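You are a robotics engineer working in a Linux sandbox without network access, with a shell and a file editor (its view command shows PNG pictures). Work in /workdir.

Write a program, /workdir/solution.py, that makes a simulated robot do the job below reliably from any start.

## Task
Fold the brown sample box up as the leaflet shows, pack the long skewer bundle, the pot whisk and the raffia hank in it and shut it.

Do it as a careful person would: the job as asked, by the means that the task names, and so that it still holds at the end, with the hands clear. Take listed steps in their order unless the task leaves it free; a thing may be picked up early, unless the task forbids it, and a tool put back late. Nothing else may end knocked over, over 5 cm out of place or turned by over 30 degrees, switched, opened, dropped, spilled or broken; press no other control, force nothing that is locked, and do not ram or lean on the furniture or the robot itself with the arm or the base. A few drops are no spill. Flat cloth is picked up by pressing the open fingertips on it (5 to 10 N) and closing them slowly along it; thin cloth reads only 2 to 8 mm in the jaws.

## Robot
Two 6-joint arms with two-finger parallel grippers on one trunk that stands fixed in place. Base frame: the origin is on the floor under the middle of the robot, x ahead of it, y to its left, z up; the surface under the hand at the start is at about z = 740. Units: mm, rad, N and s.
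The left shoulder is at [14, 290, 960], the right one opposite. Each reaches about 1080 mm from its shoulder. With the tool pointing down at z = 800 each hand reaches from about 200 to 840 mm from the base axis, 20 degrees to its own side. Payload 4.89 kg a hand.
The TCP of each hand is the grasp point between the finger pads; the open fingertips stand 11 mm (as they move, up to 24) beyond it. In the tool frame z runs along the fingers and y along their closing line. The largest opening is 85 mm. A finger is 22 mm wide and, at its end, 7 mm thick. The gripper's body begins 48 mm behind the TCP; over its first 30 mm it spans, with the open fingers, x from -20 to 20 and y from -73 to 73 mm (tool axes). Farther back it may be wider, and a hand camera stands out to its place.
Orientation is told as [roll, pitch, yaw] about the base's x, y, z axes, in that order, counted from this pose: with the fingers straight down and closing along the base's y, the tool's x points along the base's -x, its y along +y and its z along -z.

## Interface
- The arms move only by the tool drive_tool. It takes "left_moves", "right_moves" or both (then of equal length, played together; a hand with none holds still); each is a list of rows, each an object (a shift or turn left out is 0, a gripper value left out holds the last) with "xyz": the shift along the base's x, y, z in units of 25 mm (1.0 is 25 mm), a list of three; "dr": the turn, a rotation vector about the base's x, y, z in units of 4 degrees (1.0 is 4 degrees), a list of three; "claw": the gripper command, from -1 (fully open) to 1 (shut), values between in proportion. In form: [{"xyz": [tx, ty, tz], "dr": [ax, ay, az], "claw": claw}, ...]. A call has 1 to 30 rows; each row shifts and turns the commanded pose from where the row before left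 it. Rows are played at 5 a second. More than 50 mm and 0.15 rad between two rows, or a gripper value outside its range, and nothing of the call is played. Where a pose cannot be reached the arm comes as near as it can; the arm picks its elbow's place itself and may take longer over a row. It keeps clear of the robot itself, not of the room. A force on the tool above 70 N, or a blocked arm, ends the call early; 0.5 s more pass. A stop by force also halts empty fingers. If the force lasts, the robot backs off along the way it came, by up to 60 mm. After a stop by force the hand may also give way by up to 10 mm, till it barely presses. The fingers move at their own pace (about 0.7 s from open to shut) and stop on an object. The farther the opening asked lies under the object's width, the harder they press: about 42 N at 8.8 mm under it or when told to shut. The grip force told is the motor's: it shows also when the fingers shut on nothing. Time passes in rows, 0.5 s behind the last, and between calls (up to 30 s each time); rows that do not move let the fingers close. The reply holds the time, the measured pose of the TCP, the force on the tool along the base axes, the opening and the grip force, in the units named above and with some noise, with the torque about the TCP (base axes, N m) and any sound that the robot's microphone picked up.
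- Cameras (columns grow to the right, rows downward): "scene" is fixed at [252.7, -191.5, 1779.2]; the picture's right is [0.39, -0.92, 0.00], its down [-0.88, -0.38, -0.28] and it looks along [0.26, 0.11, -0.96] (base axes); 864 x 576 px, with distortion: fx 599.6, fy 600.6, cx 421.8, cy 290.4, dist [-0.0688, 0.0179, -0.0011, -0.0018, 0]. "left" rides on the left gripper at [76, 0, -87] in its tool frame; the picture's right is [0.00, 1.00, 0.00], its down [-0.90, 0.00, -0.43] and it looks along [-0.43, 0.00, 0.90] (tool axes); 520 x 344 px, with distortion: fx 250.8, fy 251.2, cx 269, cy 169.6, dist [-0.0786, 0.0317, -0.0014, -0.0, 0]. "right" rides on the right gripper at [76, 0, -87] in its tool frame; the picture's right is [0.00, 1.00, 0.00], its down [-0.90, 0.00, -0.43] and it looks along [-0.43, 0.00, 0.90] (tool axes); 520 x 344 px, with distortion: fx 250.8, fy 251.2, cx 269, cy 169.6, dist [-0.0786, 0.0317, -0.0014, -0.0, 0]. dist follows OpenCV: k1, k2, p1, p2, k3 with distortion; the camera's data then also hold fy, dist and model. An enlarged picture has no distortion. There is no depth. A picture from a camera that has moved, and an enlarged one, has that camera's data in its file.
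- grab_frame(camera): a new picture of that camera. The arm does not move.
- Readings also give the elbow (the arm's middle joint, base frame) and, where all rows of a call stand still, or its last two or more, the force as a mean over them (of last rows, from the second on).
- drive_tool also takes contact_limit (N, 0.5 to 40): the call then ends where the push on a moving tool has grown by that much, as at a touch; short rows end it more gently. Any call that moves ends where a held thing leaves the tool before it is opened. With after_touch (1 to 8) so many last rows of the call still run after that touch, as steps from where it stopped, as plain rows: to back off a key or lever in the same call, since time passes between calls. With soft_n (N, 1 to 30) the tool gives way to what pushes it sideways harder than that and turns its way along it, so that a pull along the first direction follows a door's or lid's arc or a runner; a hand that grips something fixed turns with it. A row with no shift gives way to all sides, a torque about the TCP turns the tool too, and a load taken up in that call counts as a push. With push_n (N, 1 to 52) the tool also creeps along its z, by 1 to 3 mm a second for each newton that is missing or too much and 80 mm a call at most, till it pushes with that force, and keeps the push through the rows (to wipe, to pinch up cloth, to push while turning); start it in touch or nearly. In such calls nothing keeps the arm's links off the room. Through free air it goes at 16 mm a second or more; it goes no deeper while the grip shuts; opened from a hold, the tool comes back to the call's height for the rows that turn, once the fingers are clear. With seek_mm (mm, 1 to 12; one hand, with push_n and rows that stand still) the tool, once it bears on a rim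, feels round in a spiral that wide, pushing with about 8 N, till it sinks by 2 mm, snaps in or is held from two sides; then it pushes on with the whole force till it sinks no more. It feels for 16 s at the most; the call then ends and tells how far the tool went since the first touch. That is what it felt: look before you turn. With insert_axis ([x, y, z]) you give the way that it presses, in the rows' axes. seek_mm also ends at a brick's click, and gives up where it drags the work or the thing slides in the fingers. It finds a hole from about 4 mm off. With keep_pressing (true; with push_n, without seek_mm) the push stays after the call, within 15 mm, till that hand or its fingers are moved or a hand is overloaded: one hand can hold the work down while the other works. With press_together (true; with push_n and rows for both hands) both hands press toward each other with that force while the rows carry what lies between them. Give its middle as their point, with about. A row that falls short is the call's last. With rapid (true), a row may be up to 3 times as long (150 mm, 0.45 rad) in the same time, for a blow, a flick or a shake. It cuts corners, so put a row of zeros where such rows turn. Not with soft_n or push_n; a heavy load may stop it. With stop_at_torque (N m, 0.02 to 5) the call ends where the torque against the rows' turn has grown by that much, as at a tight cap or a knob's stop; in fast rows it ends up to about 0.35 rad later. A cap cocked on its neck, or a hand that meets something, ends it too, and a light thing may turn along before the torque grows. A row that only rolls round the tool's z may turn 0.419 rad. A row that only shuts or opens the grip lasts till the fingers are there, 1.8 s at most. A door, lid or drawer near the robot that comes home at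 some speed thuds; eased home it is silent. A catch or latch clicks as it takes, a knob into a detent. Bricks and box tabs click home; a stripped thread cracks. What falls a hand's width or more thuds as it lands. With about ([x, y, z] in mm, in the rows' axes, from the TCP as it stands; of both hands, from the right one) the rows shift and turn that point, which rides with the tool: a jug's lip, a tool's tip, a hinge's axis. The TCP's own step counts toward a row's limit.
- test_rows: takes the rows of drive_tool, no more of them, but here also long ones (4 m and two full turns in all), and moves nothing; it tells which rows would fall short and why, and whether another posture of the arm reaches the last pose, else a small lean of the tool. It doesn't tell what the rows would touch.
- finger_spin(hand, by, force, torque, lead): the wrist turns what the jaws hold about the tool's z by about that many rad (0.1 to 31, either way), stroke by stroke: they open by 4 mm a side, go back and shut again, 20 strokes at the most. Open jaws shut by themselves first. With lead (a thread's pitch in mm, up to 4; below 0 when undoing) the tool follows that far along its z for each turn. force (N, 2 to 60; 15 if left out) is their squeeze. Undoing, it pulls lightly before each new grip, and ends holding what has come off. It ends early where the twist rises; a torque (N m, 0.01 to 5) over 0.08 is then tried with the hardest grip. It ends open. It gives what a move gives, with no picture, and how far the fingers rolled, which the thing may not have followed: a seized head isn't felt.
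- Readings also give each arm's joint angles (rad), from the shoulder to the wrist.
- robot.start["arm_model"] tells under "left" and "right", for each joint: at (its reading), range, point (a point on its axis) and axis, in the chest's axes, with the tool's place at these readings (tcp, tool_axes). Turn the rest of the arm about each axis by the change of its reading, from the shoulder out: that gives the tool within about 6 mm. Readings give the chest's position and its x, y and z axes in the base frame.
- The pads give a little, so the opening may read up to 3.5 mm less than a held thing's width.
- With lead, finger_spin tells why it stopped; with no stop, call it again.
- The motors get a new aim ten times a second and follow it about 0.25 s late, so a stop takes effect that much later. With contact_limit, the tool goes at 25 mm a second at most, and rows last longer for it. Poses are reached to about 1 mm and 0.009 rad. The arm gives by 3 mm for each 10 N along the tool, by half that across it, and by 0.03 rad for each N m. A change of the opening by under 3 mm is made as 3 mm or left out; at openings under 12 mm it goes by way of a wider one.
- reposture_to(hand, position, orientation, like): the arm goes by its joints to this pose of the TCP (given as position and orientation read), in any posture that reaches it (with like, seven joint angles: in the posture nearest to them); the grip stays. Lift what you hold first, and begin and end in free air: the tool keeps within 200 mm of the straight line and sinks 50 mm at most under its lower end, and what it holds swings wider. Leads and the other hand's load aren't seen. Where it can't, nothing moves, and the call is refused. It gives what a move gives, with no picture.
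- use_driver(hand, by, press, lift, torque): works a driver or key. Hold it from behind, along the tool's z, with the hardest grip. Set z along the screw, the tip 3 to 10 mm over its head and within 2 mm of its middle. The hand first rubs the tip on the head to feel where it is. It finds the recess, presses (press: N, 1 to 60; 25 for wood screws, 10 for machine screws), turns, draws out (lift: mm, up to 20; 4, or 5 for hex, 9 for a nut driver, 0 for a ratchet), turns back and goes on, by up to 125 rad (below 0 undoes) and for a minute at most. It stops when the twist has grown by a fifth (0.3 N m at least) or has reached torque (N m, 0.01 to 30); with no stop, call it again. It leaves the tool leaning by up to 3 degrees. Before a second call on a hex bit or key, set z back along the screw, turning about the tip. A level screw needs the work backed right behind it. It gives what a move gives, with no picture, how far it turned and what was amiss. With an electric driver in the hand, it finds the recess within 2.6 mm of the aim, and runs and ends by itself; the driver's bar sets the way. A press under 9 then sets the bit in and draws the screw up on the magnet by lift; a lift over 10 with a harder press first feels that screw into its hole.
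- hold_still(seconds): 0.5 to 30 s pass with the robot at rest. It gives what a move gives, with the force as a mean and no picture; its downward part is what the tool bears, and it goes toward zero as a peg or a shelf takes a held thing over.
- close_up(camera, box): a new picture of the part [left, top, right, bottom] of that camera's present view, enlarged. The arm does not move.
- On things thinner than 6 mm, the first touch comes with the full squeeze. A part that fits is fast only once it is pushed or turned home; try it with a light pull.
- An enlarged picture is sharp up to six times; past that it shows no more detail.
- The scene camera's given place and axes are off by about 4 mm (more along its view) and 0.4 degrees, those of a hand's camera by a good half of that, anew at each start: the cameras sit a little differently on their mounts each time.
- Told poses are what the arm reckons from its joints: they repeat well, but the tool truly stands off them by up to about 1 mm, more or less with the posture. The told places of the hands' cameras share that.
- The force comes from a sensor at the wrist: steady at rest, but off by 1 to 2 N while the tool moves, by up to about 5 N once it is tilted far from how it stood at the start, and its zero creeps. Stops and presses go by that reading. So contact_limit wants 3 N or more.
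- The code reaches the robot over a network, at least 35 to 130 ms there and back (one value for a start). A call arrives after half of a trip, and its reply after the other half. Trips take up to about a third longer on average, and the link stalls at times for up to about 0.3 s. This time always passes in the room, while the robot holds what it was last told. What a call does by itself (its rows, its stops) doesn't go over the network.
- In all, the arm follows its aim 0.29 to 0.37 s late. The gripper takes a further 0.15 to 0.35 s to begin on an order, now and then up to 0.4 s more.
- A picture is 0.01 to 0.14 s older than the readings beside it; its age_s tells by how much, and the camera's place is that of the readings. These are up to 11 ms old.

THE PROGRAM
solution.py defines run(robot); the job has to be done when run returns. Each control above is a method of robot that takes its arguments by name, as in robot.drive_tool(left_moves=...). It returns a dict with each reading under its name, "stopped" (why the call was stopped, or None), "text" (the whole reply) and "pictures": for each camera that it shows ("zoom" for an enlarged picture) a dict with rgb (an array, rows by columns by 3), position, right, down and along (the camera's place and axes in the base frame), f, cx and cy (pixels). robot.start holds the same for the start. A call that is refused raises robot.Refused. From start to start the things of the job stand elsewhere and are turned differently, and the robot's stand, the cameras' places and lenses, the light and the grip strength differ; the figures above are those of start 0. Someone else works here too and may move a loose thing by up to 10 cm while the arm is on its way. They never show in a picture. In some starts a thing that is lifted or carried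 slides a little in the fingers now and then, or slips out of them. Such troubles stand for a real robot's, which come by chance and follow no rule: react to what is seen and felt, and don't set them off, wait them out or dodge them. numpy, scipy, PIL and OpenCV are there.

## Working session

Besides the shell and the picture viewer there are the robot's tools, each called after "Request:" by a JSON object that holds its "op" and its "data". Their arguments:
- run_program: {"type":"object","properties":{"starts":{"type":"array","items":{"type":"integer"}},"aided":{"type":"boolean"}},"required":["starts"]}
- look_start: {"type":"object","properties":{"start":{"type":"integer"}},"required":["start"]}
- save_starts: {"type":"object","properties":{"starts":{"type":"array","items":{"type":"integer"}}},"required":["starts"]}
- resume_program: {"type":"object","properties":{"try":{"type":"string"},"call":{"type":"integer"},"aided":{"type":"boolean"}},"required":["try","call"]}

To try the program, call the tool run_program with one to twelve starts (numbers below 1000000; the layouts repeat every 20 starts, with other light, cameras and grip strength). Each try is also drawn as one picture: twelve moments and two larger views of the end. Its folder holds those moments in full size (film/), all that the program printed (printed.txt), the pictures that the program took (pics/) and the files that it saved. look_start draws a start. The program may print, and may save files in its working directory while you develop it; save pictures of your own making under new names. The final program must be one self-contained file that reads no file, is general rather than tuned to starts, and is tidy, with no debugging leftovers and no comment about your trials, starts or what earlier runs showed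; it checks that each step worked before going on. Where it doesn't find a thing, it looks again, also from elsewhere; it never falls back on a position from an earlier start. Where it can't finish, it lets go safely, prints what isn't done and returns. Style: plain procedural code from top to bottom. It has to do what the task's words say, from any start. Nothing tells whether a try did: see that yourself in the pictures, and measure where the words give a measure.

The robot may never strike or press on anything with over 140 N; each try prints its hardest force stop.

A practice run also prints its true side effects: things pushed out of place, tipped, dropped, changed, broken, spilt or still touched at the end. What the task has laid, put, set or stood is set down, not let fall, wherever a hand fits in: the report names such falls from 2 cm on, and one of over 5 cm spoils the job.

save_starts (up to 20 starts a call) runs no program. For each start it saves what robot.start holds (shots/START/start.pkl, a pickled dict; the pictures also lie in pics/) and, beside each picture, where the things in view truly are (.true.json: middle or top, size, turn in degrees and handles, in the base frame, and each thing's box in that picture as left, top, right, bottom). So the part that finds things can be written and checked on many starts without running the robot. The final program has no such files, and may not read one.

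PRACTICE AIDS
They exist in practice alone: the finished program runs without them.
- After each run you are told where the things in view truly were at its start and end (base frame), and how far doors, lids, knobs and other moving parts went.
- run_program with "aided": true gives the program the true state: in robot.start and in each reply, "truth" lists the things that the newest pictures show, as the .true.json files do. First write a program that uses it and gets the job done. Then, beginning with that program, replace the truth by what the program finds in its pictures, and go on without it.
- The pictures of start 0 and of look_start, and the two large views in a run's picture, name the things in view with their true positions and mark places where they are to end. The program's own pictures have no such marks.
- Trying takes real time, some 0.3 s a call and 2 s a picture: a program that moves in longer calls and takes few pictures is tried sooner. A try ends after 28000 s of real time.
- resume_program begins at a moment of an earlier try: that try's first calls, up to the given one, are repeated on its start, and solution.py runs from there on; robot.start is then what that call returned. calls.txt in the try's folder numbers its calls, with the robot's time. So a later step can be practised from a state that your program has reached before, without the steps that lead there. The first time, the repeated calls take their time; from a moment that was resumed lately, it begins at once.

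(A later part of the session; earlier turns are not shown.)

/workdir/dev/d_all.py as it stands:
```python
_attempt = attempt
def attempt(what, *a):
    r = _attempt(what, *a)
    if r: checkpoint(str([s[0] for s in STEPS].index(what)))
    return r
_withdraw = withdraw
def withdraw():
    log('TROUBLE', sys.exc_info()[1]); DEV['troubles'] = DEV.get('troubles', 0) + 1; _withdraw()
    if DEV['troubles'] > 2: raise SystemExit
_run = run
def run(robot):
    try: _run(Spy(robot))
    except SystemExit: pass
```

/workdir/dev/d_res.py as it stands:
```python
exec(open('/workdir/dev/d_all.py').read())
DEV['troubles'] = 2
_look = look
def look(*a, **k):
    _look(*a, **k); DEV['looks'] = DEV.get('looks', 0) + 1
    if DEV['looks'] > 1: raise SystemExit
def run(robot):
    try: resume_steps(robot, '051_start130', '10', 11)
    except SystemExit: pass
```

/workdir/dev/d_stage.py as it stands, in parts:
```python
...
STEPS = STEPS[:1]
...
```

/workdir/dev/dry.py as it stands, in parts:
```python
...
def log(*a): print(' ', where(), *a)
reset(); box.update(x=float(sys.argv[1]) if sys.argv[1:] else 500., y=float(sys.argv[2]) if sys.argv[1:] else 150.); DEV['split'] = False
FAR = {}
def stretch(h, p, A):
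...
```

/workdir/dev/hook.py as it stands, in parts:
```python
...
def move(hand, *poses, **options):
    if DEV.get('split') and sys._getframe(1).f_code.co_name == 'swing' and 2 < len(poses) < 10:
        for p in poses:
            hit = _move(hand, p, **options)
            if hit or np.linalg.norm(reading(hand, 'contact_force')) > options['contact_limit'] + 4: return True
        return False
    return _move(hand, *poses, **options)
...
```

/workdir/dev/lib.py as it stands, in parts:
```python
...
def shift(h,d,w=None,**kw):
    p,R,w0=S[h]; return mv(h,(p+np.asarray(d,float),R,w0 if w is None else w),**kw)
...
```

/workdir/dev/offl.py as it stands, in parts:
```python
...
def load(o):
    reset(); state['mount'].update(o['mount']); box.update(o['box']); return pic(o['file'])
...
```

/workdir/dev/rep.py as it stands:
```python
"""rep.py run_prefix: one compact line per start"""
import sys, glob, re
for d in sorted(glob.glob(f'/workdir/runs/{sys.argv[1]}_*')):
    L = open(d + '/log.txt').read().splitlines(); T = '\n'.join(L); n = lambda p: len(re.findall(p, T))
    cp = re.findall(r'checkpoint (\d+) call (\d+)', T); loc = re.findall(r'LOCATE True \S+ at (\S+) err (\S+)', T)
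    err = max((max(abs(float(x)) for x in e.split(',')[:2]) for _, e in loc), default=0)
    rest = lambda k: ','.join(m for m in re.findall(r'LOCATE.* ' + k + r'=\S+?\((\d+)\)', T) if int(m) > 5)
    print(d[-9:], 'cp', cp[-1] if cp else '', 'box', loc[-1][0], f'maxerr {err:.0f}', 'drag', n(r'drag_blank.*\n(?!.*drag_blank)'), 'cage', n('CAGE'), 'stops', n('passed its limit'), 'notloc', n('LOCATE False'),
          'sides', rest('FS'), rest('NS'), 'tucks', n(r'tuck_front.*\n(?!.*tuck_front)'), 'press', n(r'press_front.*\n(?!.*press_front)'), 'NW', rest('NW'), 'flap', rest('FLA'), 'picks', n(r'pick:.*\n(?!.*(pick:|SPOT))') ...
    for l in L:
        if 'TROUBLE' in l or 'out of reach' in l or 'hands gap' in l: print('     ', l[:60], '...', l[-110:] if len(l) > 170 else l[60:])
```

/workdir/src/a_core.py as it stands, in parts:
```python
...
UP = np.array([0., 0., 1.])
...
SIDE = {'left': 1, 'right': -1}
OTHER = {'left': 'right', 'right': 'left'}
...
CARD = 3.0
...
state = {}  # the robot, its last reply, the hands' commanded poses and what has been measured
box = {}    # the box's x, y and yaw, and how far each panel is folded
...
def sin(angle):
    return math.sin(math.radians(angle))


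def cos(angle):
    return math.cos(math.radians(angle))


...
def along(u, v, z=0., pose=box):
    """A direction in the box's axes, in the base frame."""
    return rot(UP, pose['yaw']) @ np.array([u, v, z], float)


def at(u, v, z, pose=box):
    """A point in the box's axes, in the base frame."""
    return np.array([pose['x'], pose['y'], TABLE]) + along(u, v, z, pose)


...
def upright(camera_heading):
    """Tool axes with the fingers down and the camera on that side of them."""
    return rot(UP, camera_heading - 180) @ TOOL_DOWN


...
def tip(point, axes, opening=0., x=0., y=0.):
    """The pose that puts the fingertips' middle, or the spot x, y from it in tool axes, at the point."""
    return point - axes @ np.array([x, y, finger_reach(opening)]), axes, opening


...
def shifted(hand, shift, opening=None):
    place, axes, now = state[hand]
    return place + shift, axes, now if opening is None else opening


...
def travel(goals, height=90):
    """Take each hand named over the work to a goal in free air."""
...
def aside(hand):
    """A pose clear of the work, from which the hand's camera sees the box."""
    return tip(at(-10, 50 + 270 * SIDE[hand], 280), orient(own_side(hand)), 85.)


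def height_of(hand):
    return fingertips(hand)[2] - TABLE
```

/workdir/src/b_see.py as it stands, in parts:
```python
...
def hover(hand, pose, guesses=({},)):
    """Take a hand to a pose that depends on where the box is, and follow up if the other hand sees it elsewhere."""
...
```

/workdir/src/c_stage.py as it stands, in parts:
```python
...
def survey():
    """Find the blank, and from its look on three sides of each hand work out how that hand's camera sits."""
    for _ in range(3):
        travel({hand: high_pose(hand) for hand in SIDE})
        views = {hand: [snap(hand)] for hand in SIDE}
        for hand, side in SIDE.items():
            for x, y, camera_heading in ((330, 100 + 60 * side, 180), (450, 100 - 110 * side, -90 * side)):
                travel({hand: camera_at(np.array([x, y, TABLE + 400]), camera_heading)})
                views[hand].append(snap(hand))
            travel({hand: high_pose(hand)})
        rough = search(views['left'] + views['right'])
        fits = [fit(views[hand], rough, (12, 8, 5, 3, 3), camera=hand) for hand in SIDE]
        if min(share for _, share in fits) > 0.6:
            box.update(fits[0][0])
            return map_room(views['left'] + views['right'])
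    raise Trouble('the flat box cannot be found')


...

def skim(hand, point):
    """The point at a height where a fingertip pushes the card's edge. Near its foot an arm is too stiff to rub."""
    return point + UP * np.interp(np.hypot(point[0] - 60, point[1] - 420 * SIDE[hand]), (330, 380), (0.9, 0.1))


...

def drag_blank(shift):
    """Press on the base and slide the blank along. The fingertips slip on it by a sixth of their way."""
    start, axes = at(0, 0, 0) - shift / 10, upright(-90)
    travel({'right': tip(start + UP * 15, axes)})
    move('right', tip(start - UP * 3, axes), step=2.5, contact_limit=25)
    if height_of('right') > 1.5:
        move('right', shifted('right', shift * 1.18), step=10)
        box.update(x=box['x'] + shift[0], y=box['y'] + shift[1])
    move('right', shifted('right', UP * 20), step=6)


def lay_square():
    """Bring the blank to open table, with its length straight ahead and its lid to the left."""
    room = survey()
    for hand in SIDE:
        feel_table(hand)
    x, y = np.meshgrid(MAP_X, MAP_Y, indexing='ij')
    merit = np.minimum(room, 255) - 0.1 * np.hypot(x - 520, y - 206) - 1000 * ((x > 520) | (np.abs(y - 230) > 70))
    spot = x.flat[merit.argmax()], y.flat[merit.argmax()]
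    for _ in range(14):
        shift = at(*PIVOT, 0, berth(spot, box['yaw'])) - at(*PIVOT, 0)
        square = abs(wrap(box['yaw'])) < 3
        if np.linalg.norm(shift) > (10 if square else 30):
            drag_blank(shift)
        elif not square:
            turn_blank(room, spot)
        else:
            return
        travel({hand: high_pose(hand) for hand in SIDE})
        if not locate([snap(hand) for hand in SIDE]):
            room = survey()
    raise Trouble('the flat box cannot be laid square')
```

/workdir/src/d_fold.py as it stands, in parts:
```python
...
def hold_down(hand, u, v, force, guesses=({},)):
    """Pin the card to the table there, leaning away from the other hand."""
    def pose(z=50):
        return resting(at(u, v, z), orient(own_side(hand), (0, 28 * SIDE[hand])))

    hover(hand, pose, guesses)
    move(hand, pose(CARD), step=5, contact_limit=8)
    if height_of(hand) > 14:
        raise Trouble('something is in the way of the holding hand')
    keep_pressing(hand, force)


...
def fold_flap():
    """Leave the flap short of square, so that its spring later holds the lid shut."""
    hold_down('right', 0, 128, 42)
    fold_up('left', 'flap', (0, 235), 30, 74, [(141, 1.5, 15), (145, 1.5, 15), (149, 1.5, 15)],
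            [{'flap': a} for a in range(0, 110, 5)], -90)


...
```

```bash
cd /workdir
sed -i 's/30, 74, \[(141, 1.5, 15), (145, 1.5, 15), (149, 1.5, 15)\]/30, 71, [(138, 1.5, 15), (143, 1.5, 15), (148, 1.5, 15)]/' src/d_fold.py
cat > dev/moved.py <<'EOF'
"""goods / box jumps between looks"""
import sys, glob, pickle, numpy as np
for pat in sys.argv[1:]:
  for d in sorted(glob.glob(f'/workdir/runs/{pat}_*')):
    V=[]
    try:
        f=open(d+'/views.pkl','rb')
        while True: V.append(pickle.load(f))
    except (EOFError,FileNotFoundError): pass
    out=[]
    for g in ('long skewer bundle','pot whisk','raffia hank'):
        last=None
        for v in V:
            t=v['TR'].get(g)
            if not t: continue
            c=np.array(t['centre'],float)
            if last is not None and np.linalg.norm(c-last)>6 and c[2]<770 and last[2]<770: out.append(f"{g.split()[-1]}@{v['n']} {v['where'].split(':')[0]} {(c-last).round().astype(int).tolist()}")
            last=c
    print(d[-12:],out)
EOF
python3 dev/moved.py 049 051; grep -h "left the tool\|slid\|slip" runs/049_*/log.txt runs/051_*/log.txt | grep -oE "^\[[0-9]+\] [a-z_]+" | awk '{print $2}' | sort | uniq -c; awk '/checkpoint 9/{f=1} /checkpoint 10/{f=0} f' runs/051_start126/log.txt | cut -c1-130 | head -34
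```

```text
049_start101 []
049_start102 []
049_start103 []
049_start104 ['hank@399 look [2, -6, 0]']
049_start105 []
049_start109 []
049_start112 []
049_start118 ['bundle@297 hover [-1, -14, 0]']
051_start124 ['bundle@326 look [1, -6, 1]', 'whisk@305 hover [-1, -6, 0]', 'whisk@326 look [2, -6, 0]', 'hank@326 look [2, -8, 0]']
051_start125 ['whisk@327 look [1, -6, 0]', 'hank@327 look [3, -8, 0]']
051_start126 ['bundle@331 hover [2, -14, 1]', 'whisk@331 hover [4, -15, 0]', 'whisk@337 hover [-1, -7, 0]', 'hank@331 hover [7, -19, 0]', 'hank@337 hover [-1, -9, 0]']
051_start127 ['hank@326 look [2, -8, 0]']
051_start128 ['whisk@294 hover [0, -7, 0]', 'hank@315 look [3, -7, 0]']
051_start130 ['bundle@334 hover [2, -10, 0]', 'whisk@318 hover [1, -7, 0]', 'whisk@334 hover [2, -13, 0]', 'hank@318 hover [1, -10, 0]', 'hank@334 hover [3, -13, 0]']
051_start132 ['hank@336 look [3, -8, 0]']
051_start138 []
      3 fold_ear
    132 slide_blank
     10 tuck_front
== checkpoint 9 call 251 t=668.3
[252] hover:438 L(-10.3,320.1,279.2) F(-0,0,0) w85.1 R(-0.0,-0.2,189.5) F(1,0,0) w84.7 |d -1.3,0.4,-0.1 
  [253] LOCATE True 1.00 at 519.7,134.4,-1.9 err 0.3,0.2,0.0 
[255] seek_good:949 R(-119.5,-407.8,381.3) F(0,1,-0) w84.7 |d -0.3,-0.1,-0.0 
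  [256] SPOT skewer bundle uv [ -18. -285.] a -16 err 1,-1,0 z15 tilt0
[257] pick:967 R(-17.4,-284.9,169.2) F(1,-0,0) w84.7 |d -0.4,-0.4,-0.1 
  [258] SPOT skewer bundle uv [ -18. -284.] a -16 err 1,0,0 z15 tilt0
[259] pick:975 R(-17.3,-283.9,69.4) F(1,0,0) w46.7 |d -0.4,-0.4,-0.1 
[260] pick:976 R(-16.9,-283.4,7.7) F(0,1,0) w46.7 |d -0.4,-0.4,-0.1 
[261] pick:978 R(-17.2,-283.6,7.8) F(0,0,-1) w22.8/39N |d -0.4,-0.4,-0.1 
[262] pick:981 R(-17.3,-283.6,54.9) F(1,1,-1) w22.8/39N |d -0.4,-0.4,-0.1 
  [263] LOCATE True 1.00 at 519.8,134.5,-1.9 err 0.5,0.5,0.1 
[264] put_in:1004 R(0.4,-34.6,53.7) F(0,0,-1) w22.8/39N |d -0.4,-0.3,-0.1 
  [265] LOCATE True 0.10 at 519.8,134.6,-1.8 err 0.4,0.4,0.1 
[266] put_in:1004 R(0.3,-35.1,53.7) F(0,0,-0) w22.8/39N |d -0.4,-0.4,-0.1 
  [267] SPOT skewer bundle uv [  4. -35.] a 180 err 6,0,0 z61 tilt2
[268] put_in:1009 R(-3.9,-34.9,53.5) F(1,-0,-1) w22.8/38N |d -0.4,-0.4,-0.1 
[269] set_down:987 R(-3.5,-35.1,7.1) F(1,0,1) w22.8/39N |d -0.4,-0.4,-0.1  // stopped in row 13 (right hand): the force on the too
[270] set_down:991 R(-3.7,-35.0,8.2) F(1,0,1) w28.5 |d -0.4,-3.6,-0.2 
[271] set_down:992 R(-3.8,-34.9,68.3) F(0,0,0) w28.5 |d -0.4,-3.6,-0.2 
[272] hover:438 L(-9.8,319.4,280.2) F(-1,0,0) w85.1 R(-0.5,0.1,189.4) F(1,0,-0) w85.1 |d -0.4,-3.6,-0.2 
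  [273] LOCATE True 1.00 at 520.2,132.2,-2.0 err 0.8,1.2,0.1 
  [274] SPOT skewer bundle uv [ -5. -34.] a 180 err 2,1,0 z14 tilt0
[275] seek_good:949 R(-119.8,-406.2,381.3) F(-0,-0,-1) w85.1 |d -0.9,-1.2,-0.1 
  [276] SPOT pot whisk uv [ -38. -341.] a -16 err 0,-1,0 z13 tilt0
[277] pick:967 R(-37.4,-339.9,169.7) F(0,0,0) w85.1 |d -0.9,-1.2,-0.1 
  [278] SPOT pot whisk uv [ -37. -340.] a -16 err 1,0,0 z13 tilt0
[279] pick:975 R(-35.9,-339.1,70.1) F(0,1,0) w46.4 |d -1.0,-1.2,-0.0 
[280] pick:976 R(-36.1,-338.8,7.7) F(1,0,1) w46.4 |d -1.0,-1.2,-0.0 
[281] pick:978 R(-35.9,-338.8,8.2) F(1,1,2) w22.0/39N |d -1.0,-1.2,-0.0 
[282] pick:981 R(-36.5,-338.9,55.1) F(0,-0,-0) w22.0/39N |d -1.0,-1.2,-0.0 
  [283] LOCATE True 1.00 at 520.2,132.1,-2.0 err 0.9,1.1,0.1 
[284] put_in:1004 R(0.7,4.4,54.8) F(0,1,-0) w22.0/39N |d -0.8,-1.1,-0.1 
  [285] LOCATE True 1.00 at 520.1,132.1,-1.9 err 0.7,1.1,0.1 
```

```bash
cd /workdir; python3 - <<'EOF'
p='src/c_stage.py'; s=open(p).read()
i=s.index('def drag_blank('); j=s.index('def lay_square():')
s=s[:i]+'''def drag_blank(shift):
    """Press on the base and slide the blank along. The fingertips slip on it by a sixth of their way."""
    start = at(0, 0, 0) - shift / 10
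    hand = 'right' if from_foot('right', start) < 860 else 'left'
    axes = upright(90 * SIDE[hand])
    travel({hand: tip(start + UP * 60, axes), OTHER[hand]: aside(OTHER[hand])})
    move(hand, tip(start + UP * 15, axes))
    move(hand, tip(start - UP * 3, axes), step=2.5, contact_limit=25)
    if height_of(hand) > 1.5:
        move(hand, shifted(hand, shift * 1.18), step=10)
        box.update(x=box['x'] + shift[0], y=box['y'] + shift[1])
    move(hand, shifted(hand, UP * 20), step=6)


'''+s[j:]
s=s.replace('''def skim(hand, point):''','''def from_foot(hand, point):
    return np.hypot(point[0] - 60, point[1] - 420 * SIDE[hand])


def skim(hand, point):''')
s=s.replace("np.interp(np.hypot(point[0] - 60, point[1] - 420 * SIDE[hand]), (330, 380), (0.9, 0.1))","np.interp(from_foot(hand, point), (330, 380), (0.9, 0.1))")
s=s.replace('''        else:
            return
        travel({hand: high_pose''','''        else:
            state['berth'] = at(0, 0, 0)
            return
        travel({hand: high_pose''')
open(p,'w').write(s)
EOF
python3 - <<'EOF'
import pickle,json,glob,numpy as np
for i in range(20):
    for f in sorted(glob.glob(f'/workdir/shots/{i}/pics/*scene*.true.json')):
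        t=json.load(open(f)); t=t if isinstance(t,list) else t.get('things',t)
        b=[x for x in t if x['name']=='brown sample box']
        if b: c=b[0]['centre']; print(i,c[:2],round(np.hypot(c[0]-60,c[1]+420)),b[0]['yaw'],end=' | ')
EOF
```

```text
0 [534.0, 143.0] 736 2.0 | 1 [476.0, -7.0] 586 -102.0 | 2 [427.0, 82.0] 622 -92.0 | 3 [473.0, 103.0] 666 -116.0 | 4 [397.0, 58.0] 585 159.0 | 5 [384.0, 174.0] 677 4.0 | 6 [468.0, 125.0] 681 -96.0 | 7 [512.0, 115.0] 700 -91.0 | 8 [482.0, 159.0] 716 54.0 | 9 [469.0, 63.0] 633 -160.0 | 10 [461.0, 192.0] 732 -37.0 | 11 [421.0, 89.0] 624 -106.0 | 12 [528.0, 156.0] 742 31.0 | 13 [488.0, 108.0] 680 -85.0 | 14 [413.0, 80.0] 612 -51.0 | 15 [547.0, 204.0] 792 63.0 | 16 [438.0, 25.0] 584 -3.0 | 17 [468.0, 42.0] 616 -95.0 | 18 [403.0, 112.0] 633 -18.0 | 19 [543.0, 142.0] 741 -166.0 | 
```

```bash
cd /workdir; python3 - <<'EOF'
p='src/c_stage.py'; s=open(p).read()
i=s.index('def drag_blank('); j=s.index('def lay_square():')
s=s[:i]+'''def drag_blank(shift):
    """Press on the base and slide the blank along. The fingertips slip on it by a sixth of their way."""
    start, axes = at(0, 0, 0) - shift / 10, upright(-90)
    travel({'right': tip(start + UP * 15, axes)})
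    move('right', tip(start - UP * 3, axes), step=2.5, contact_limit=25)
    if height_of('right') > 1.5:
        move('right', shifted('right', shift * 1.18), step=10)
        box.update(x=box['x'] + shift[0], y=box['y'] + shift[1])
    move('right', shifted('right', UP * 20), step=6)


'''+s[j:]
s=s.replace('''def from_foot(hand, point):
    return np.hypot(point[0] - 60, point[1] - 420 * SIDE[hand])


''','')
s=s.replace("np.interp(from_foot(hand, point), (330, 380), (0.9, 0.1))","np.interp(np.hypot(point[0] - 60, point[1] - 420 * SIDE[hand]), (330, 380), (0.9, 0.1))")
open(p,'w').write(s)
p='src/d_fold.py'; s=open(p).read()
s=s.replace('''    """Pin the card to the table there, leaning away from the other hand."""''','''    """Pin the card to the table there, leaning away from the other hand. A box that has strayed is drawn back first."""''')
s=s.replace('''    hover(hand, pose, guesses)
    move(hand, pose(CARD)''','''    hover(hand, pose, guesses)
    if np.linalg.norm(state['berth'] - at(0, 0, 0)) > 35:
        travel({'left': aside('left')})
        drag_blank(state['berth'] - at(0, 0, 0))
        hover(hand, pose, guesses)
    move(hand, pose(CARD)''')
open(p,'w').write(s)
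open('dev/d_shove.py','w').write('''exec(open('/workdir/dev/d_all.py').read())
_att2 = attempt
def attempt(what, *a):
    r = _att2(what, *a); k = [s[0] for s in STEPS].index(what)
    h = DEV.setdefault('hash', int(abs(state['robot'].start['left_position'][0]) * 10) + int(abs(state['robot'].start['right_position'][1]) * 10))
    if r and h % 2 and k == 1 + h // 2 % 8:
        shift = np.array([(-70, 60, 0), (-85, 0, 0), (0, 85, 0), (-50, 80, 0)][h // 16 % 4], float); old = dict(box)
        log('SHOVE after step', k, shift); travel({'left': aside('left')}); drag_blank(shift); box.update(old); travel({'right': aside('right')})
    return r
_seek = seek_good
def seek_good(name):
    s = _seek(name); h = DEV['hash']
    if h % 2 and not DEV.get('fake' + name):
        DEV['fake' + name] = 1; a = h * 37 + len(name) * 100; log('FAKE SPOT', name); return s[0] + 95 * np.array([cos(a), sin(a), 0]), s[1] + 25
    return s
''')
p='dev/dry.py'; s=open(p).read(); s=s.replace("FAR = {}","FAR = {}; state['berth'] = at(0, 0, 0)"); open(p,'w').write(s)
p='dev/rep.py'; s=open(p).read(); s=s.replace("if 'TROUBLE' in l or","if 'TROUBLE' in l or 'SHOVE' in l or").replace("'NW', rest('NW')","'wings', rest('FWG'), rest('NW')"); open(p,'w').write(s)
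EOF
python3 dev/dry.py | tail -3; python3 build.py dev/d_shove.py
```

```text
time 612 (reach limit 817)
1264 lines
```

Request:
{"op": "run_program", "data": {"starts": [140,131,133,134,135,136,137,139,126,123], "aided": true}}

```text
start 140: the program ran to its end; ended at 786 s after 324 calls; force stops 0; side effects: none; picture: runs/054_start140/film.png
truly, at the start (base frame, mm): brown sample box middle [534.0, 144.0, 741.0], turned 2.0 degrees; long skewer bundle middle [497.0, -311.0, 755.0], turned 41.0 degrees; brown sample box inside top [534.0, 145.0, 743.0], turned 2.0 degrees; pot whisk middle [459.0, -264.0, 753.0], turned 41.0 degrees; raffia hank middle [419.0, -220.0, 753.0], turned 41.0 degrees; napkin middle [795.0, -300.0, 767.0], its own corners [[794.0, -336.0, 740.0], [844.0, -298.0, 741.0], [762.0, -173.0, 749.0], [694.0, -282.0, 740.0]], 22% lying open; brown sample box back wall middle [531.0, 232.0, 741.0], turned to -0.0 degrees (shut 90.0, open 0.0); brown sample box front wall middle [537.0, 55.0, 741.0], turned to -0.0 degrees (shut 90.0, open 0.0); brown sample box right side middle [664.0, 148.0, 741.0], turned to 0.0 degrees (shut 90.0, open 0.0); brown sample box wall top middle [538.0, 33.0, 741.0], turned to -0.0 degrees (shut 90.0, open 0.0); brown sample box left side middle [403.0, 139.0, 741.0], turned to 0.0 degrees (shut 90.0, open 0.0); brown sample box right back ear middle [661.0, 236.0, 741.0], turned to 0.0 degrees (shut 90.0, open 0.0); brown sample box inner wall middle [538.0, 11.0, 741.0], turned to 0.0 degrees (shut 90.0, open 0.0); brown sample box left back ear middle [401.0, 227.0, 741.0], turned to 0.0 degrees (shut 90.0, open 0.0); brown sample box lid middle [528.0, 315.0, 741.0],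 turned to 0.0 degrees (shut 90.0, open 0.0); brown sample box right front ear middle [667.0, 59.0, 741.0], turned to 0.0 degrees (shut 90.0, open 0.0)
truly, at the end (base frame, mm): brown sample box middle [492.0, 155.0, 741.0], turned 0.0 degrees; brown sample box inside top [492.0, 157.0, 743.0], turned 0.0 degrees; brown sample box wall top middle [492.0, 89.0, 779.0], turned to 92.2 degrees (shut 90.0, open 0.0); brown sample box front wall middle [492.0, 86.0, 761.0], turned to 89.2 degrees (shut 90.0, open 0.0); brown sample box lid flap middle [492.0, 97.0, 764.0], turned to 85.8 degrees (shut 90.0, open 0.0); brown sample box inner wall middle [492.0, 93.0, 761.0], turned to 86.8 degrees (shut 90.0, open 0.0); brown sample box back wall middle [492.0, 225.0, 761.0], turned to 86.7 degrees (shut 90.0, open 0.0); brown sample box lid middle [492.0, 162.0, 779.0], turned to 93.4 degrees (shut 90.0, open 0.0); goods tray middle [458.0, -265.0, 746.0], turned 41.0 degrees; brown sample box left lid wing middle [386.0, 160.0, 765.0], turned to 95.2 degrees (shut 90.0, open 0.0); brown sample box left side middle [381.0, 155.0, 761.0], turned to 89.5 degrees (shut 90.0, open 0.0); brown sample box right side middle [603.0, 155.0, 761.0], turned to 91.9 degrees (shut 90.0, open 0.0); leaflet middle [829.0, 49.0, 873.0], turned -92.0 degrees; pink t-shirt middle [817.0, 401.0, 772.0], its own corners (two of the hem, then the upper outer ends) [[896.0, 406.0, 741.0], [824.0, 397.0, 741.0], [768.0, 499.0, 741.0], [872.0, 324.0, 741.0]], the middle of its top edge [733.0, 423.0, 745.0], 21% lying open
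truly, parts that move: brown sample box back wall turns from 90 (shut) to 0 (open) degrees: -0 at the start, -0.1 to 91 on the way, 86.7 at the end; brown sample box front wall turns from 90 (shut) to 0 (open) degrees: -0 at the start, -0 to 91.1 on the way, 89.2 at the end; brown sample box right side turns from 90 (shut) to 0 (open) degrees: 0 at the start, 0 to 160.9 on the way, 91.9 at the end; brown sample box wall top turns from 90 (shut) to 0 (open) degrees: -0 at the start, -0 to 99 on the way, 92.2 at the end; brown sample box left side turns from 90 (shut) to 0 (open) degrees: 0 at the start, 0 to 161.2 on the way, 89.5 at the end; brown sample box right back ear turns from 90 (shut) to 0 (open) degrees: 0 at the start, -78.9 to 172 on the way, 89.4 at the end; brown sample box inner wall turns from 90 (shut) to 0 (open) degrees: 0 at the start, -1.2 to 110.7 on the way, 86.8 at the end; brown sample box left back ear turns from 90 (shut) to 0 (open) degrees: 0 at the start, -78.9 to 172 on the way, 89.2 at the end
The box is folded, packed and shut.

start 131: the program ran to its end; ended at 873 s after 369 calls; force stops 0; side effects: none; picture: runs/054_start131/film.png
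truly, at the start (base frame, mm): brown sample box middle [421.0, 89.0, 741.0], turned -106.0 degrees; long skewer bundle middle [443.0, -369.0, 755.0], turned 42.0 degrees; brown sample box inside top [422.0, 89.0, 743.0], turned -106.0 degrees; pot whisk middle [403.0, -324.0, 753.0], turned 42.0 degrees; raffia hank middle [362.0, -280.0, 753.0], turned 42.0 degrees; leaflet middle [805.0, 0.0, 873.0], turned -93.0 degrees; brown sample box lid flap middle [662.0, 22.0, 741.0], turned to 0.0 degrees (shut 90.0, open 0.0); brown sample box lid middle [586.0, 44.0, 741.0], turned to 0.0 degrees (shut 90.0, open 0.0); brown sample box left lid wing middle [621.0, 159.0, 741.0], turned to 0.0 degrees (shut 90.0, open 0.0); goods tray middle [402.0, -325.0, 746.0], turned 42.0 degrees; brown sample box back wall middle [506.0, 66.0, 741.0], turned to -0.0 degrees (shut 90.0, open 0.0); brown sample box left back ear middle [540.0, 192.0, 741.0], turned to 0.0 degrees (shut 90.0, open 0.0); brown sample box right lid wing middle [556.0, -74.0, 741.0], turned to 0.0 degrees (shut 90.0, open 0.0); brown sample box right back ear middle [470.0, -60.0, 741.0], turned to 0.0 degrees (shut 90.0, open 0.0); brown sample box left side middle [456.0, 215.0, 741.0], turned to 0.0 degrees (shut 90.0, open 0.0); pink t-shirt middle [767.0, 351.0, 772.0], its own corners (two of the hem, then the upper outer ends) [[846.0, 356.0, 741.0], [774.0, 347.0, 741.0], [718.0, 449.0, 741.0], [822.0, 274.0, 741.0]], the middle of its top edge [683.0, 373.0, 745.0], 21% lying open
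truly, at the end (base frame, mm): brown sample box middle [468.0, 153.0, 741.0], turned -1.0 degrees; brown sample box inside top [468.0, 155.0, 743.0], turned -1.0 degrees; brown sample box wall top middle [467.0, 87.0, 780.0], turned to 85.8 degrees (shut 90.0, open 0.0); brown sample box front wall middle [467.0, 84.0, 761.0], turned to 89.2 degrees (shut 90.0, open 0.0); brown sample box lid flap middle [467.0, 96.0, 765.0], turned to 86.0 degrees (shut 90.0, open 0.0); brown sample box inner wall middle [467.0, 91.0, 761.0], turned to 93.1 degrees (shut 90.0, open 0.0); brown sample box back wall middle [469.0, 224.0, 761.0], turned to 86.7 degrees (shut 90.0, open 0.0); brown sample box lid middle [468.0, 161.0, 780.0], turned to 93.1 degrees (shut 90.0, open 0.0); brown sample box left lid wing middle [362.0, 159.0, 766.0], turned to 94.9 degrees (shut 90.0, open 0.0); brown sample box left side middle [356.0, 155.0, 761.0], turned to 89.5 degrees (shut 90.0, open 0.0); brown sample box right side middle [579.0, 152.0, 761.0], turned to 91.0 degrees (shut 90.0, open 0.0); goods tray middle [402.0, -325.0, 746.0], turned 42.0 degrees; pink t-shirt middle [767.0, 351.0, 772.0], its own corners (two of the hem, then the upper outer ends) [[846.0, 356.0, 741.0], [774.0, 347.0, 741.0], [718.0, 449.0, 741.0], [822.0, 274.0, 741.0]], the middle of its top edge [683.0, 373.0, 745.0], 21% lying open; leaflet middle [805.0, 0.0, 873.0], turned -93.0 degrees
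truly, parts that move: brown sample box lid flap turns from 90 (shut) to 0 (open) degrees: 0 at the start, 0 to 126.6 on the way, 86 at the end; brown sample box lid turns from 90 (shut) to 0 (open) degrees: 0 at the start, 0 to 93.1 on the way, 93.1 at the end; brown sample box left lid wing turns from 90 (shut) to 0 (open) degrees: 0 at the start, 0 to 165.2 on the way, 94.9 at the end; brown sample box back wall turns from 90 (shut) to 0 (open) degrees: -0 at the start, -0.1 to 91 on the way, 86.7 at the end; brown sample box left back ear turns from 90 (shut) to 0 (open) degrees: 0 at the start, -78.9 to 172 on the way, 89.2 at the end; brown sample box right lid wing turns from 90 (shut) to 0 (open) degrees: 0 at the start, 0 to 165.7 on the way, 95.2 at the end; brown sample box right back ear turns from 90 (shut) to 0 (open) degrees: 0 at the start, -78.9 to 171.5 on the way, 89.3 at the end; brown sample box left side turns from 90 (shut) to 0 (open) degrees: 0 at the start, 0 to 161.1 on the way, 89.5 at the end
The box is folded, packed and shut.

start 133: the program ran to its end; ended at 623 s after 240 calls; force stops 0; side effects: none; picture: runs/054_start133/film.png
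truly, at the start (base frame, mm): brown sample box middle [488.0, 108.0, 741.0], turned -85.0 degrees; long skewer bundle middle [549.0, -194.0, 755.0], turned 102.0 degrees; brown sample box inside top [490.0, 108.0, 743.0], turned -85.0 degrees; pot whisk middle [490.0, -205.0, 753.0], turned 102.0 degrees; raffia hank middle [431.0, -219.0, 753.0], turned 102.0 degrees; brown sample box left back ear middle [563.0, 246.0, 741.0], turned to 0.0 degrees (shut 90.0, open 0.0); brown sample box left lid wing middle [650.0, 245.0, 741.0], turned to 0.0 degrees (shut 90.0, open 0.0); brown sample box back wall middle [576.0, 116.0, 741.0], turned to -0.0 degrees (shut 90.0, open 0.0); brown sample box left side middle [476.0, 238.0, 741.0], turned to 0.0 degrees (shut 90.0, open 0.0); brown sample box lid middle [659.0, 124.0, 741.0], turned to 0.0 degrees (shut 90.0, open 0.0); brown sample box lid flap middle [737.0, 131.0, 741.0], turned to 0.0 degrees (shut 90.0, open 0.0); napkin middle [795.0, -300.0, 767.0], its own corners [[794.0, -337.0, 740.0], [844.0, -298.0, 741.0], [762.0, -174.0, 749.0], [694.0, -282.0, 740.0]], 22% lying open; brown sample box left front ear middle [387.0, 230.0, 741.0], turned to 0.0 degrees (shut 90.0, open 0.0); brown sample box front wall middle [400.0, 100.0, 741.0], turned to -0.0 degrees (shut 90.0, open 0.0); brown sample box right back ear middle [587.0, -14.0, 741.0], turned to 0.0 degrees (shut 90.0, open 0.0); brown sample box wall top middle [378.0, 98.0, 741.0], turned to -0.0 degrees (shut 90.0, open 0.0)
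truly, at the end (base frame, mm): brown sample box middle [432.0, 152.0, 742.0], turned -6.0 degrees; long skewer bundle middle [549.0, -194.0, 755.0], turned 102.0 degrees; brown sample box inside top [432.0, 153.0, 743.0], turned -6.0 degrees; pot whisk middle [490.0, -205.0, 753.0], turned 102.0 degrees; raffia hank middle [431.0, -219.0, 753.0], turned 102.0 degrees; brown sample box right back ear middle [527.0, 208.0, 760.0], turned to 91.2 degrees (shut 90.0, open 0.0); brown sample box right side middle [542.0, 141.0, 761.0], turned to 90.9 degrees (shut 90.0, open 0.0); brown sample box wall top middle [425.0, 86.0, 779.0], turned to 93.0 degrees (shut 90.0, open 0.0); brown sample box back wall middle [440.0, 239.0, 742.0], turned to -0.0 degrees (shut 90.0, open 0.0); brown sample box inner wall middle [426.0, 90.0, 761.0], turned to 85.9 degrees (shut 90.0, open 0.0); brown sample box right lid wing middle [554.0, 314.0, 755.0], turned to 96.6 degrees (shut 90.0, open 0.0); brown sample box front wall middle [425.0, 82.0, 761.0], turned to 89.2 degrees (shut 90.0, open 0.0); brown sample box left back ear middle [349.0, 225.0, 760.0], turned to 92.6 degrees (shut 90.0, open 0.0); brown sample box lid middle [448.0, 322.0, 741.0], turned to 0.0 degrees (shut 90.0, open 0.0); brown sample box left side middle [321.0, 162.0, 761.0], turned to 90.7 degrees (shut 90.0, open 0.0); brown sample box lid flap middle [455.0, 389.0, 756.0], turned to 74.9 degrees (shut 90.0, open 0.0)
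truly, parts that move: brown sample box left back ear turns from 90 (shut) to 0 (open) degrees: 0 at the start, -78.9 to 172 on the way, 92.6 at the end; brown sample box left lid wing turns from 90 (shut) to 0 (open) degrees: 0 at the start, 0 to 163.5 on the way, 93.9 at the end; brown sample box back wall turns from 90 (shut) to 0 (open) degrees: -0 at the start, -0.1 to 1.6 on the way, -0 at the end; brown sample box left side turns from 90 (shut) to 0 (open) degrees: 0 at the start, 0 to 161.1 on the way, 90.7 at the end; brown sample box lid turns from 90 (shut) to 0 (open) degrees: 0 at the start, 0 to 0.3 on the way, 0 at the end; brown sample box lid flap turns from 90 (shut) to 0 (open) degrees: 0 at the start, 0 to 133.6 on the way, 74.9 at the end; brown sample box left front ear turns from 90 (shut) to 0 (open) degrees: 0 at the start, -78.9 to 172 on the way, 89.5 at the end; brown sample box front wall turns from 90 (shut) to 0 (open) degrees: -0 at the start, -0 to 90.9 on the way, 89.2 at the end
Could not raise the back wall: stopped in row 11 (left hand): the arm was blocked (arm near the other arm); the commanded pose is now the measured one
Could not raise the back wall: stopped in row 4 (left hand): the arm was blocked (hand on the other arm); the commanded pose is now the measured one
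Could not raise the back wall: stopped in row 3 (left hand): the arm was blocked (hand on the other arm); the commanded pose is now the measured one

start 134: the program ran to its end; ended at 763 s after 293 calls; force stops 0; side effects: none; picture: runs/054_start134/film.png
truly, at the start (base frame, mm): brown sample box middle [413.0, 80.0, 741.0], turned -51.0 degrees; long skewer bundle middle [491.0, -248.0, 755.0], turned 135.0 degrees; brown sample box inside top [415.0, 81.0, 743.0], turned -51.0 degrees; pot whisk middle [448.0, -289.0, 753.0], turned 135.0 degrees; raffia hank middle [406.0, -333.0, 753.0], turned 135.0 degrees; napkin middle [745.0, -300.0, 767.0], its own corners [[744.0, -337.0, 740.0], [794.0, -298.0, 741.0], [712.0, -174.0, 749.0], [644.0, -282.0, 740.0]], 22% lying open; leaflet middle [822.0, 60.0, 873.0], turned -89.0 degrees; brown sample box right lid wing middle [625.0, 94.0, 741.0], turned to 0.0 degrees (shut 90.0, open 0.0); brown sample box right back ear middle [563.0, 33.0, 741.0], turned to 0.0 degrees (shut 90.0, open 0.0); brown sample box lid middle [547.0, 187.0, 741.0], turned to 0.0 degrees (shut 90.0, open 0.0); brown sample box back wall middle [482.0, 135.0, 741.0], turned to -0.0 degrees (shut 90.0, open 0.0); brown sample box right side middle [495.0, -22.0, 741.0], turned to 0.0 degrees (shut 90.0, open 0.0); goods tray middle [449.0, -290.0, 746.0], turned 135.0 degrees; brown sample box lid flap middle [609.0, 236.0, 741.0], turned to 0.0 degrees (shut 90.0, open 0.0); brown sample box right front ear middle [425.0, -77.0, 741.0], turned to 0.0 degrees (shut 90.0, open 0.0); brown sample box left lid wing middle [474.0, 283.0, 741.0], turned to 0.0 degrees (shut 90.0, open 0.0)
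truly, at the end (base frame, mm): brown sample box middle [463.0, -79.0, 741.0], turned 0.0 degrees; long skewer bundle middle [491.0, -247.0, 755.0], turned 135.0 degrees; brown sample box inside top [463.0, -77.0, 743.0], turned 0.0 degrees; pot whisk middle [448.0, -290.0, 753.0], turned 135.0 degrees; raffia hank middle [406.0, -333.0, 753.0], turned 135.0 degrees; brown sample box lid flap middle [462.0, 122.0, 850.0], turned to 72.0 degrees (shut 90.0, open 0.0); brown sample box lid middle [462.0, 75.0, 799.0], turned to 2.1 degrees (shut 90.0, open 0.0); brown sample box right lid wing middle [568.0, 69.0, 812.0], turned to 95.0 degrees (shut 90.0, open 0.0); brown sample box left lid wing middle [357.0, 68.0, 812.0], turned to 96.0 degrees (shut 90.0, open 0.0); brown sample box back wall middle [463.0, 6.0, 752.0], turned to 32.9 degrees (shut 90.0, open 0.0); brown sample box right back ear middle [553.0, -13.0, 761.0], turned to 91.2 degrees (shut 90.0, open 0.0); brown sample box left back ear middle [374.0, -14.0, 760.0], turned to 90.9 degrees (shut 90.0, open 0.0); brown sample box right side middle [575.0, -78.0, 761.0], turned to 89.4 degrees (shut 90.0, open 0.0); brown sample box left side middle [352.0, -79.0, 761.0], turned to 91.9 degrees (shut 90.0, open 0.0); brown sample box wall top middle [464.0, -145.0, 779.0], turned to 93.5 degrees (shut 90.0, open 0.0); brown sample box inner wall middle [464.0, -141.0, 761.0], turned to 85.4 degrees (shut 90.0, open 0.0)
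truly, parts that move: brown sample box right lid wing turns from 90 (shut) to 0 (open) degrees: 0 at the start, 0 to 165.3 on the way, 95 at the end; brown sample box right back ear turns from 90 (shut) to 0 (open) degrees: 0 at the start, -77.7 to 172 on the way, 91.2 at the end; brown sample box lid turns from 90 (shut) to 0 (open) degrees: 0 at the start, 0 to 11.8 on the way, 2.1 at the end; brown sample box back wall turns from 90 (shut) to 0 (open) degrees: -0 at the start, -0.1 to 85.9 on the way, 32.9 at the end; brown sample box right side turns from 90 (shut) to 0 (open) degrees: 0 at the start, 0 to 160.3 on the way, 89.4 at the end; brown sample box lid flap turns from 90 (shut) to 0 (open) degrees: 0 at the start, 0 to 133.7 on the way, 72 at the end; brown sample box right front ear turns from 90 (shut) to 0 (open) degrees: 0 at the start, -77.7 to 172 on the way, 89.5 at the end; brown sample box left lid wing turns from 90 (shut) to 0 (open) degrees: 0 at the start, 0 to 167 on the way, 96 at the end
Could not pack the goods: the box cannot be made out
Could not pack the goods: the box cannot be made out
Could not pack the goods: the box cannot be made out

start 135: the program ran to its end; ended at 921 s after 358 calls; force stops 0; side effects: none; picture: runs/054_start135/film.png
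truly, at the start (base frame, mm): brown sample box middle [548.0, 204.0, 741.0], turned 63.0 degrees; long skewer bundle middle [583.0, -247.0, 755.0], turned 86.0 degrees; brown sample box inside top [546.0, 205.0, 743.0], turned 63.0 degrees; pot whisk middle [523.0, -241.0, 753.0], turned 86.0 degrees; raffia hank middle [463.0, -239.0, 753.0], turned 86.0 degrees; napkin middle [795.0, -300.0, 767.0], its own corners [[794.0, -337.0, 740.0], [844.0, -298.0, 741.0], [762.0, -174.0, 749.0], [694.0, -282.0, 740.0]], 22% lying open; brown sample box front wall middle [626.0, 165.0, 741.0], turned to -0.0 degrees (shut 90.0, open 0.0); brown sample box back wall middle [469.0, 244.0, 741.0], turned to -0.0 degrees (shut 90.0, open 0.0); brown sample box left side middle [489.0, 88.0, 741.0], turned to 0.0 degrees (shut 90.0, open 0.0); brown sample box wall top middle [646.0, 155.0, 741.0], turned to -0.0 degrees (shut 90.0, open 0.0); brown sample box left back ear middle [411.0, 127.0, 741.0], turned to 0.0 degrees (shut 90.0, open 0.0); brown sample box left front ear middle [569.0, 48.0, 741.0], turned to 0.0 degrees (shut 90.0, open 0.0); brown sample box inner wall middle [666.0, 145.0, 741.0], turned to 0.0 degrees (shut 90.0, open 0.0); goods tray middle [523.0, -243.0, 746.0], turned 86.0 degrees; brown sample box right side middle [606.0, 321.0, 741.0], turned to 0.0 degrees (shut 90.0, open 0.0); brown sample box lid middle [395.0, 281.0, 741.0], turned to 0.0 degrees (shut 90.0, open 0.0)
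truly, at the end (base frame, mm): brown sample box middle [508.0, 128.0, 741.0], turned 0.0 degrees; brown sample box inside top [508.0, 129.0, 743.0], turned 0.0 degrees; brown sample box wall top middle [508.0, 62.0, 779.0], turned to 93.4 degrees (shut 90.0, open 0.0); brown sample box lid flap middle [508.0, 70.0, 770.0], turned to 87.3 degrees (shut 90.0, open 0.0); brown sample box front wall middle [508.0, 58.0, 761.0], turned to 89.2 degrees (shut 90.0, open 0.0); brown sample box inner wall middle [508.0, 65.0, 761.0], turned to 85.5 degrees (shut 90.0, open 0.0); brown sample box back wall middle [509.0, 198.0, 761.0], turned to 86.5 degrees (shut 90.0, open 0.0); goods tray middle [523.0, -243.0, 746.0], turned 86.0 degrees; brown sample box lid middle [508.0, 135.0, 782.0], turned to 91.3 degrees (shut 90.0, open 0.0); brown sample box left lid wing middle [403.0, 133.0, 768.0], turned to 95.1 degrees (shut 90.0, open 0.0); brown sample box left side middle [397.0, 128.0, 761.0], turned to 90.7 degrees (shut 90.0, open 0.0); brown sample box right side middle [620.0, 127.0, 761.0], turned to 90.1 degrees (shut 90.0, open 0.0); pink t-shirt middle [817.0, 401.0, 772.0], its own corners (two of the hem, then the upper outer ends) [[896.0, 405.0, 741.0], [824.0, 397.0, 741.0], [768.0, 499.0, 741.0], [872.0, 324.0, 741.0]], the middle of its top edge [733.0, 423.0, 745.0], 21% lying open; leaflet middle [846.0, 54.0, 873.0], turned -85.0 degrees
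truly, parts that move: brown sample box front wall turns from 90 (shut) to 0 (open) degrees: -0 at the start, -0 to 91.7 on the way, 89.2 at the end; brown sample box back wall turns from 90 (shut) to 0 (open) degrees: -0 at the start, -0.1 to 91.2 on the way, 86.5 at the end; brown sample box left side turns from 90 (shut) to 0 (open) degrees: 0 at the start, 0 to 161.3 on the way, 90.7 at the end; brown sample box wall top turns from 90 (shut) to 0 (open) degrees: -0 at the start, -0 to 98.6 on the way, 93.4 at the end; brown sample box left back ear turns from 90 (shut) to 0 (open) degrees: 0 at the start, -78.9 to 172 on the way, 89.3 at the end; brown sample box left front ear turns from 90 (shut) to 0 (open) degrees: 0 at the start, -78.9 to 172 on the way, 89.5 at the end; brown sample box inner wall turns from 90 (shut) to 0 (open) degrees: 0 at the start, -0.8 to 110 on the way, 85.5 at the end; brown sample box right side turns from 90 (shut) to 0 (open) degrees: 0 at the start, 0 to 160.8 on the way, 90.1 at the end
The box is folded, packed and shut.

start 136: the program ran to its end; ended at 754 s after 303 calls; force stops 0; side effects: none; picture: runs/054_start136/film.png
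truly, at the start (base frame, mm): brown sample box middle [438.0, 25.0, 741.0], turned -3.0 degrees; long skewer bundle middle [415.0, -248.0, 755.0], turned -106.0 degrees; brown sample box inside top [438.0, 27.0, 743.0], turned -3.0 degrees; pot whisk middle [473.0, -265.0, 753.0], turned -106.0 degrees; raffia hank middle [531.0, -280.0, 753.0], turned -106.0 degrees; goods tray middle [473.0, -264.0, 746.0], turned -106.0 degrees; brown sample box right back ear middle [572.0, 106.0, 741.0], turned to 0.0 degrees (shut 90.0, open 0.0); brown sample box right lid wing middle [567.0, 193.0, 741.0], turned to 0.0 degrees (shut 90.0, open 0.0); napkin middle [745.0, -300.0, 767.0], its own corners [[744.0, -337.0, 740.0], [794.0, -298.0, 741.0], [712.0, -174.0, 749.0], [644.0, -282.0, 740.0]], 22% lying open; brown sample box back wall middle [442.0, 113.0, 741.0], turned to -0.0 degrees (shut 90.0, open 0.0); leaflet middle [790.0, 65.0, 873.0], turned -84.0 degrees; brown sample box right side middle [569.0, 19.0, 741.0], turned to 0.0 degrees (shut 90.0, open 0.0); brown sample box lid middle [446.0, 196.0, 741.0], turned to 0.0 degrees (shut 90.0, open 0.0); brown sample box lid flap middle [450.0, 275.0, 741.0], turned to 0.0 degrees (shut 90.0, open 0.0); brown sample box right front ear middle [564.0, -70.0, 741.0], turned to 0.0 degrees (shut 90.0, open 0.0); brown sample box front wall middle [434.0, -63.0, 741.0], turned to -0.0 degrees (shut 90.0, open 0.0)
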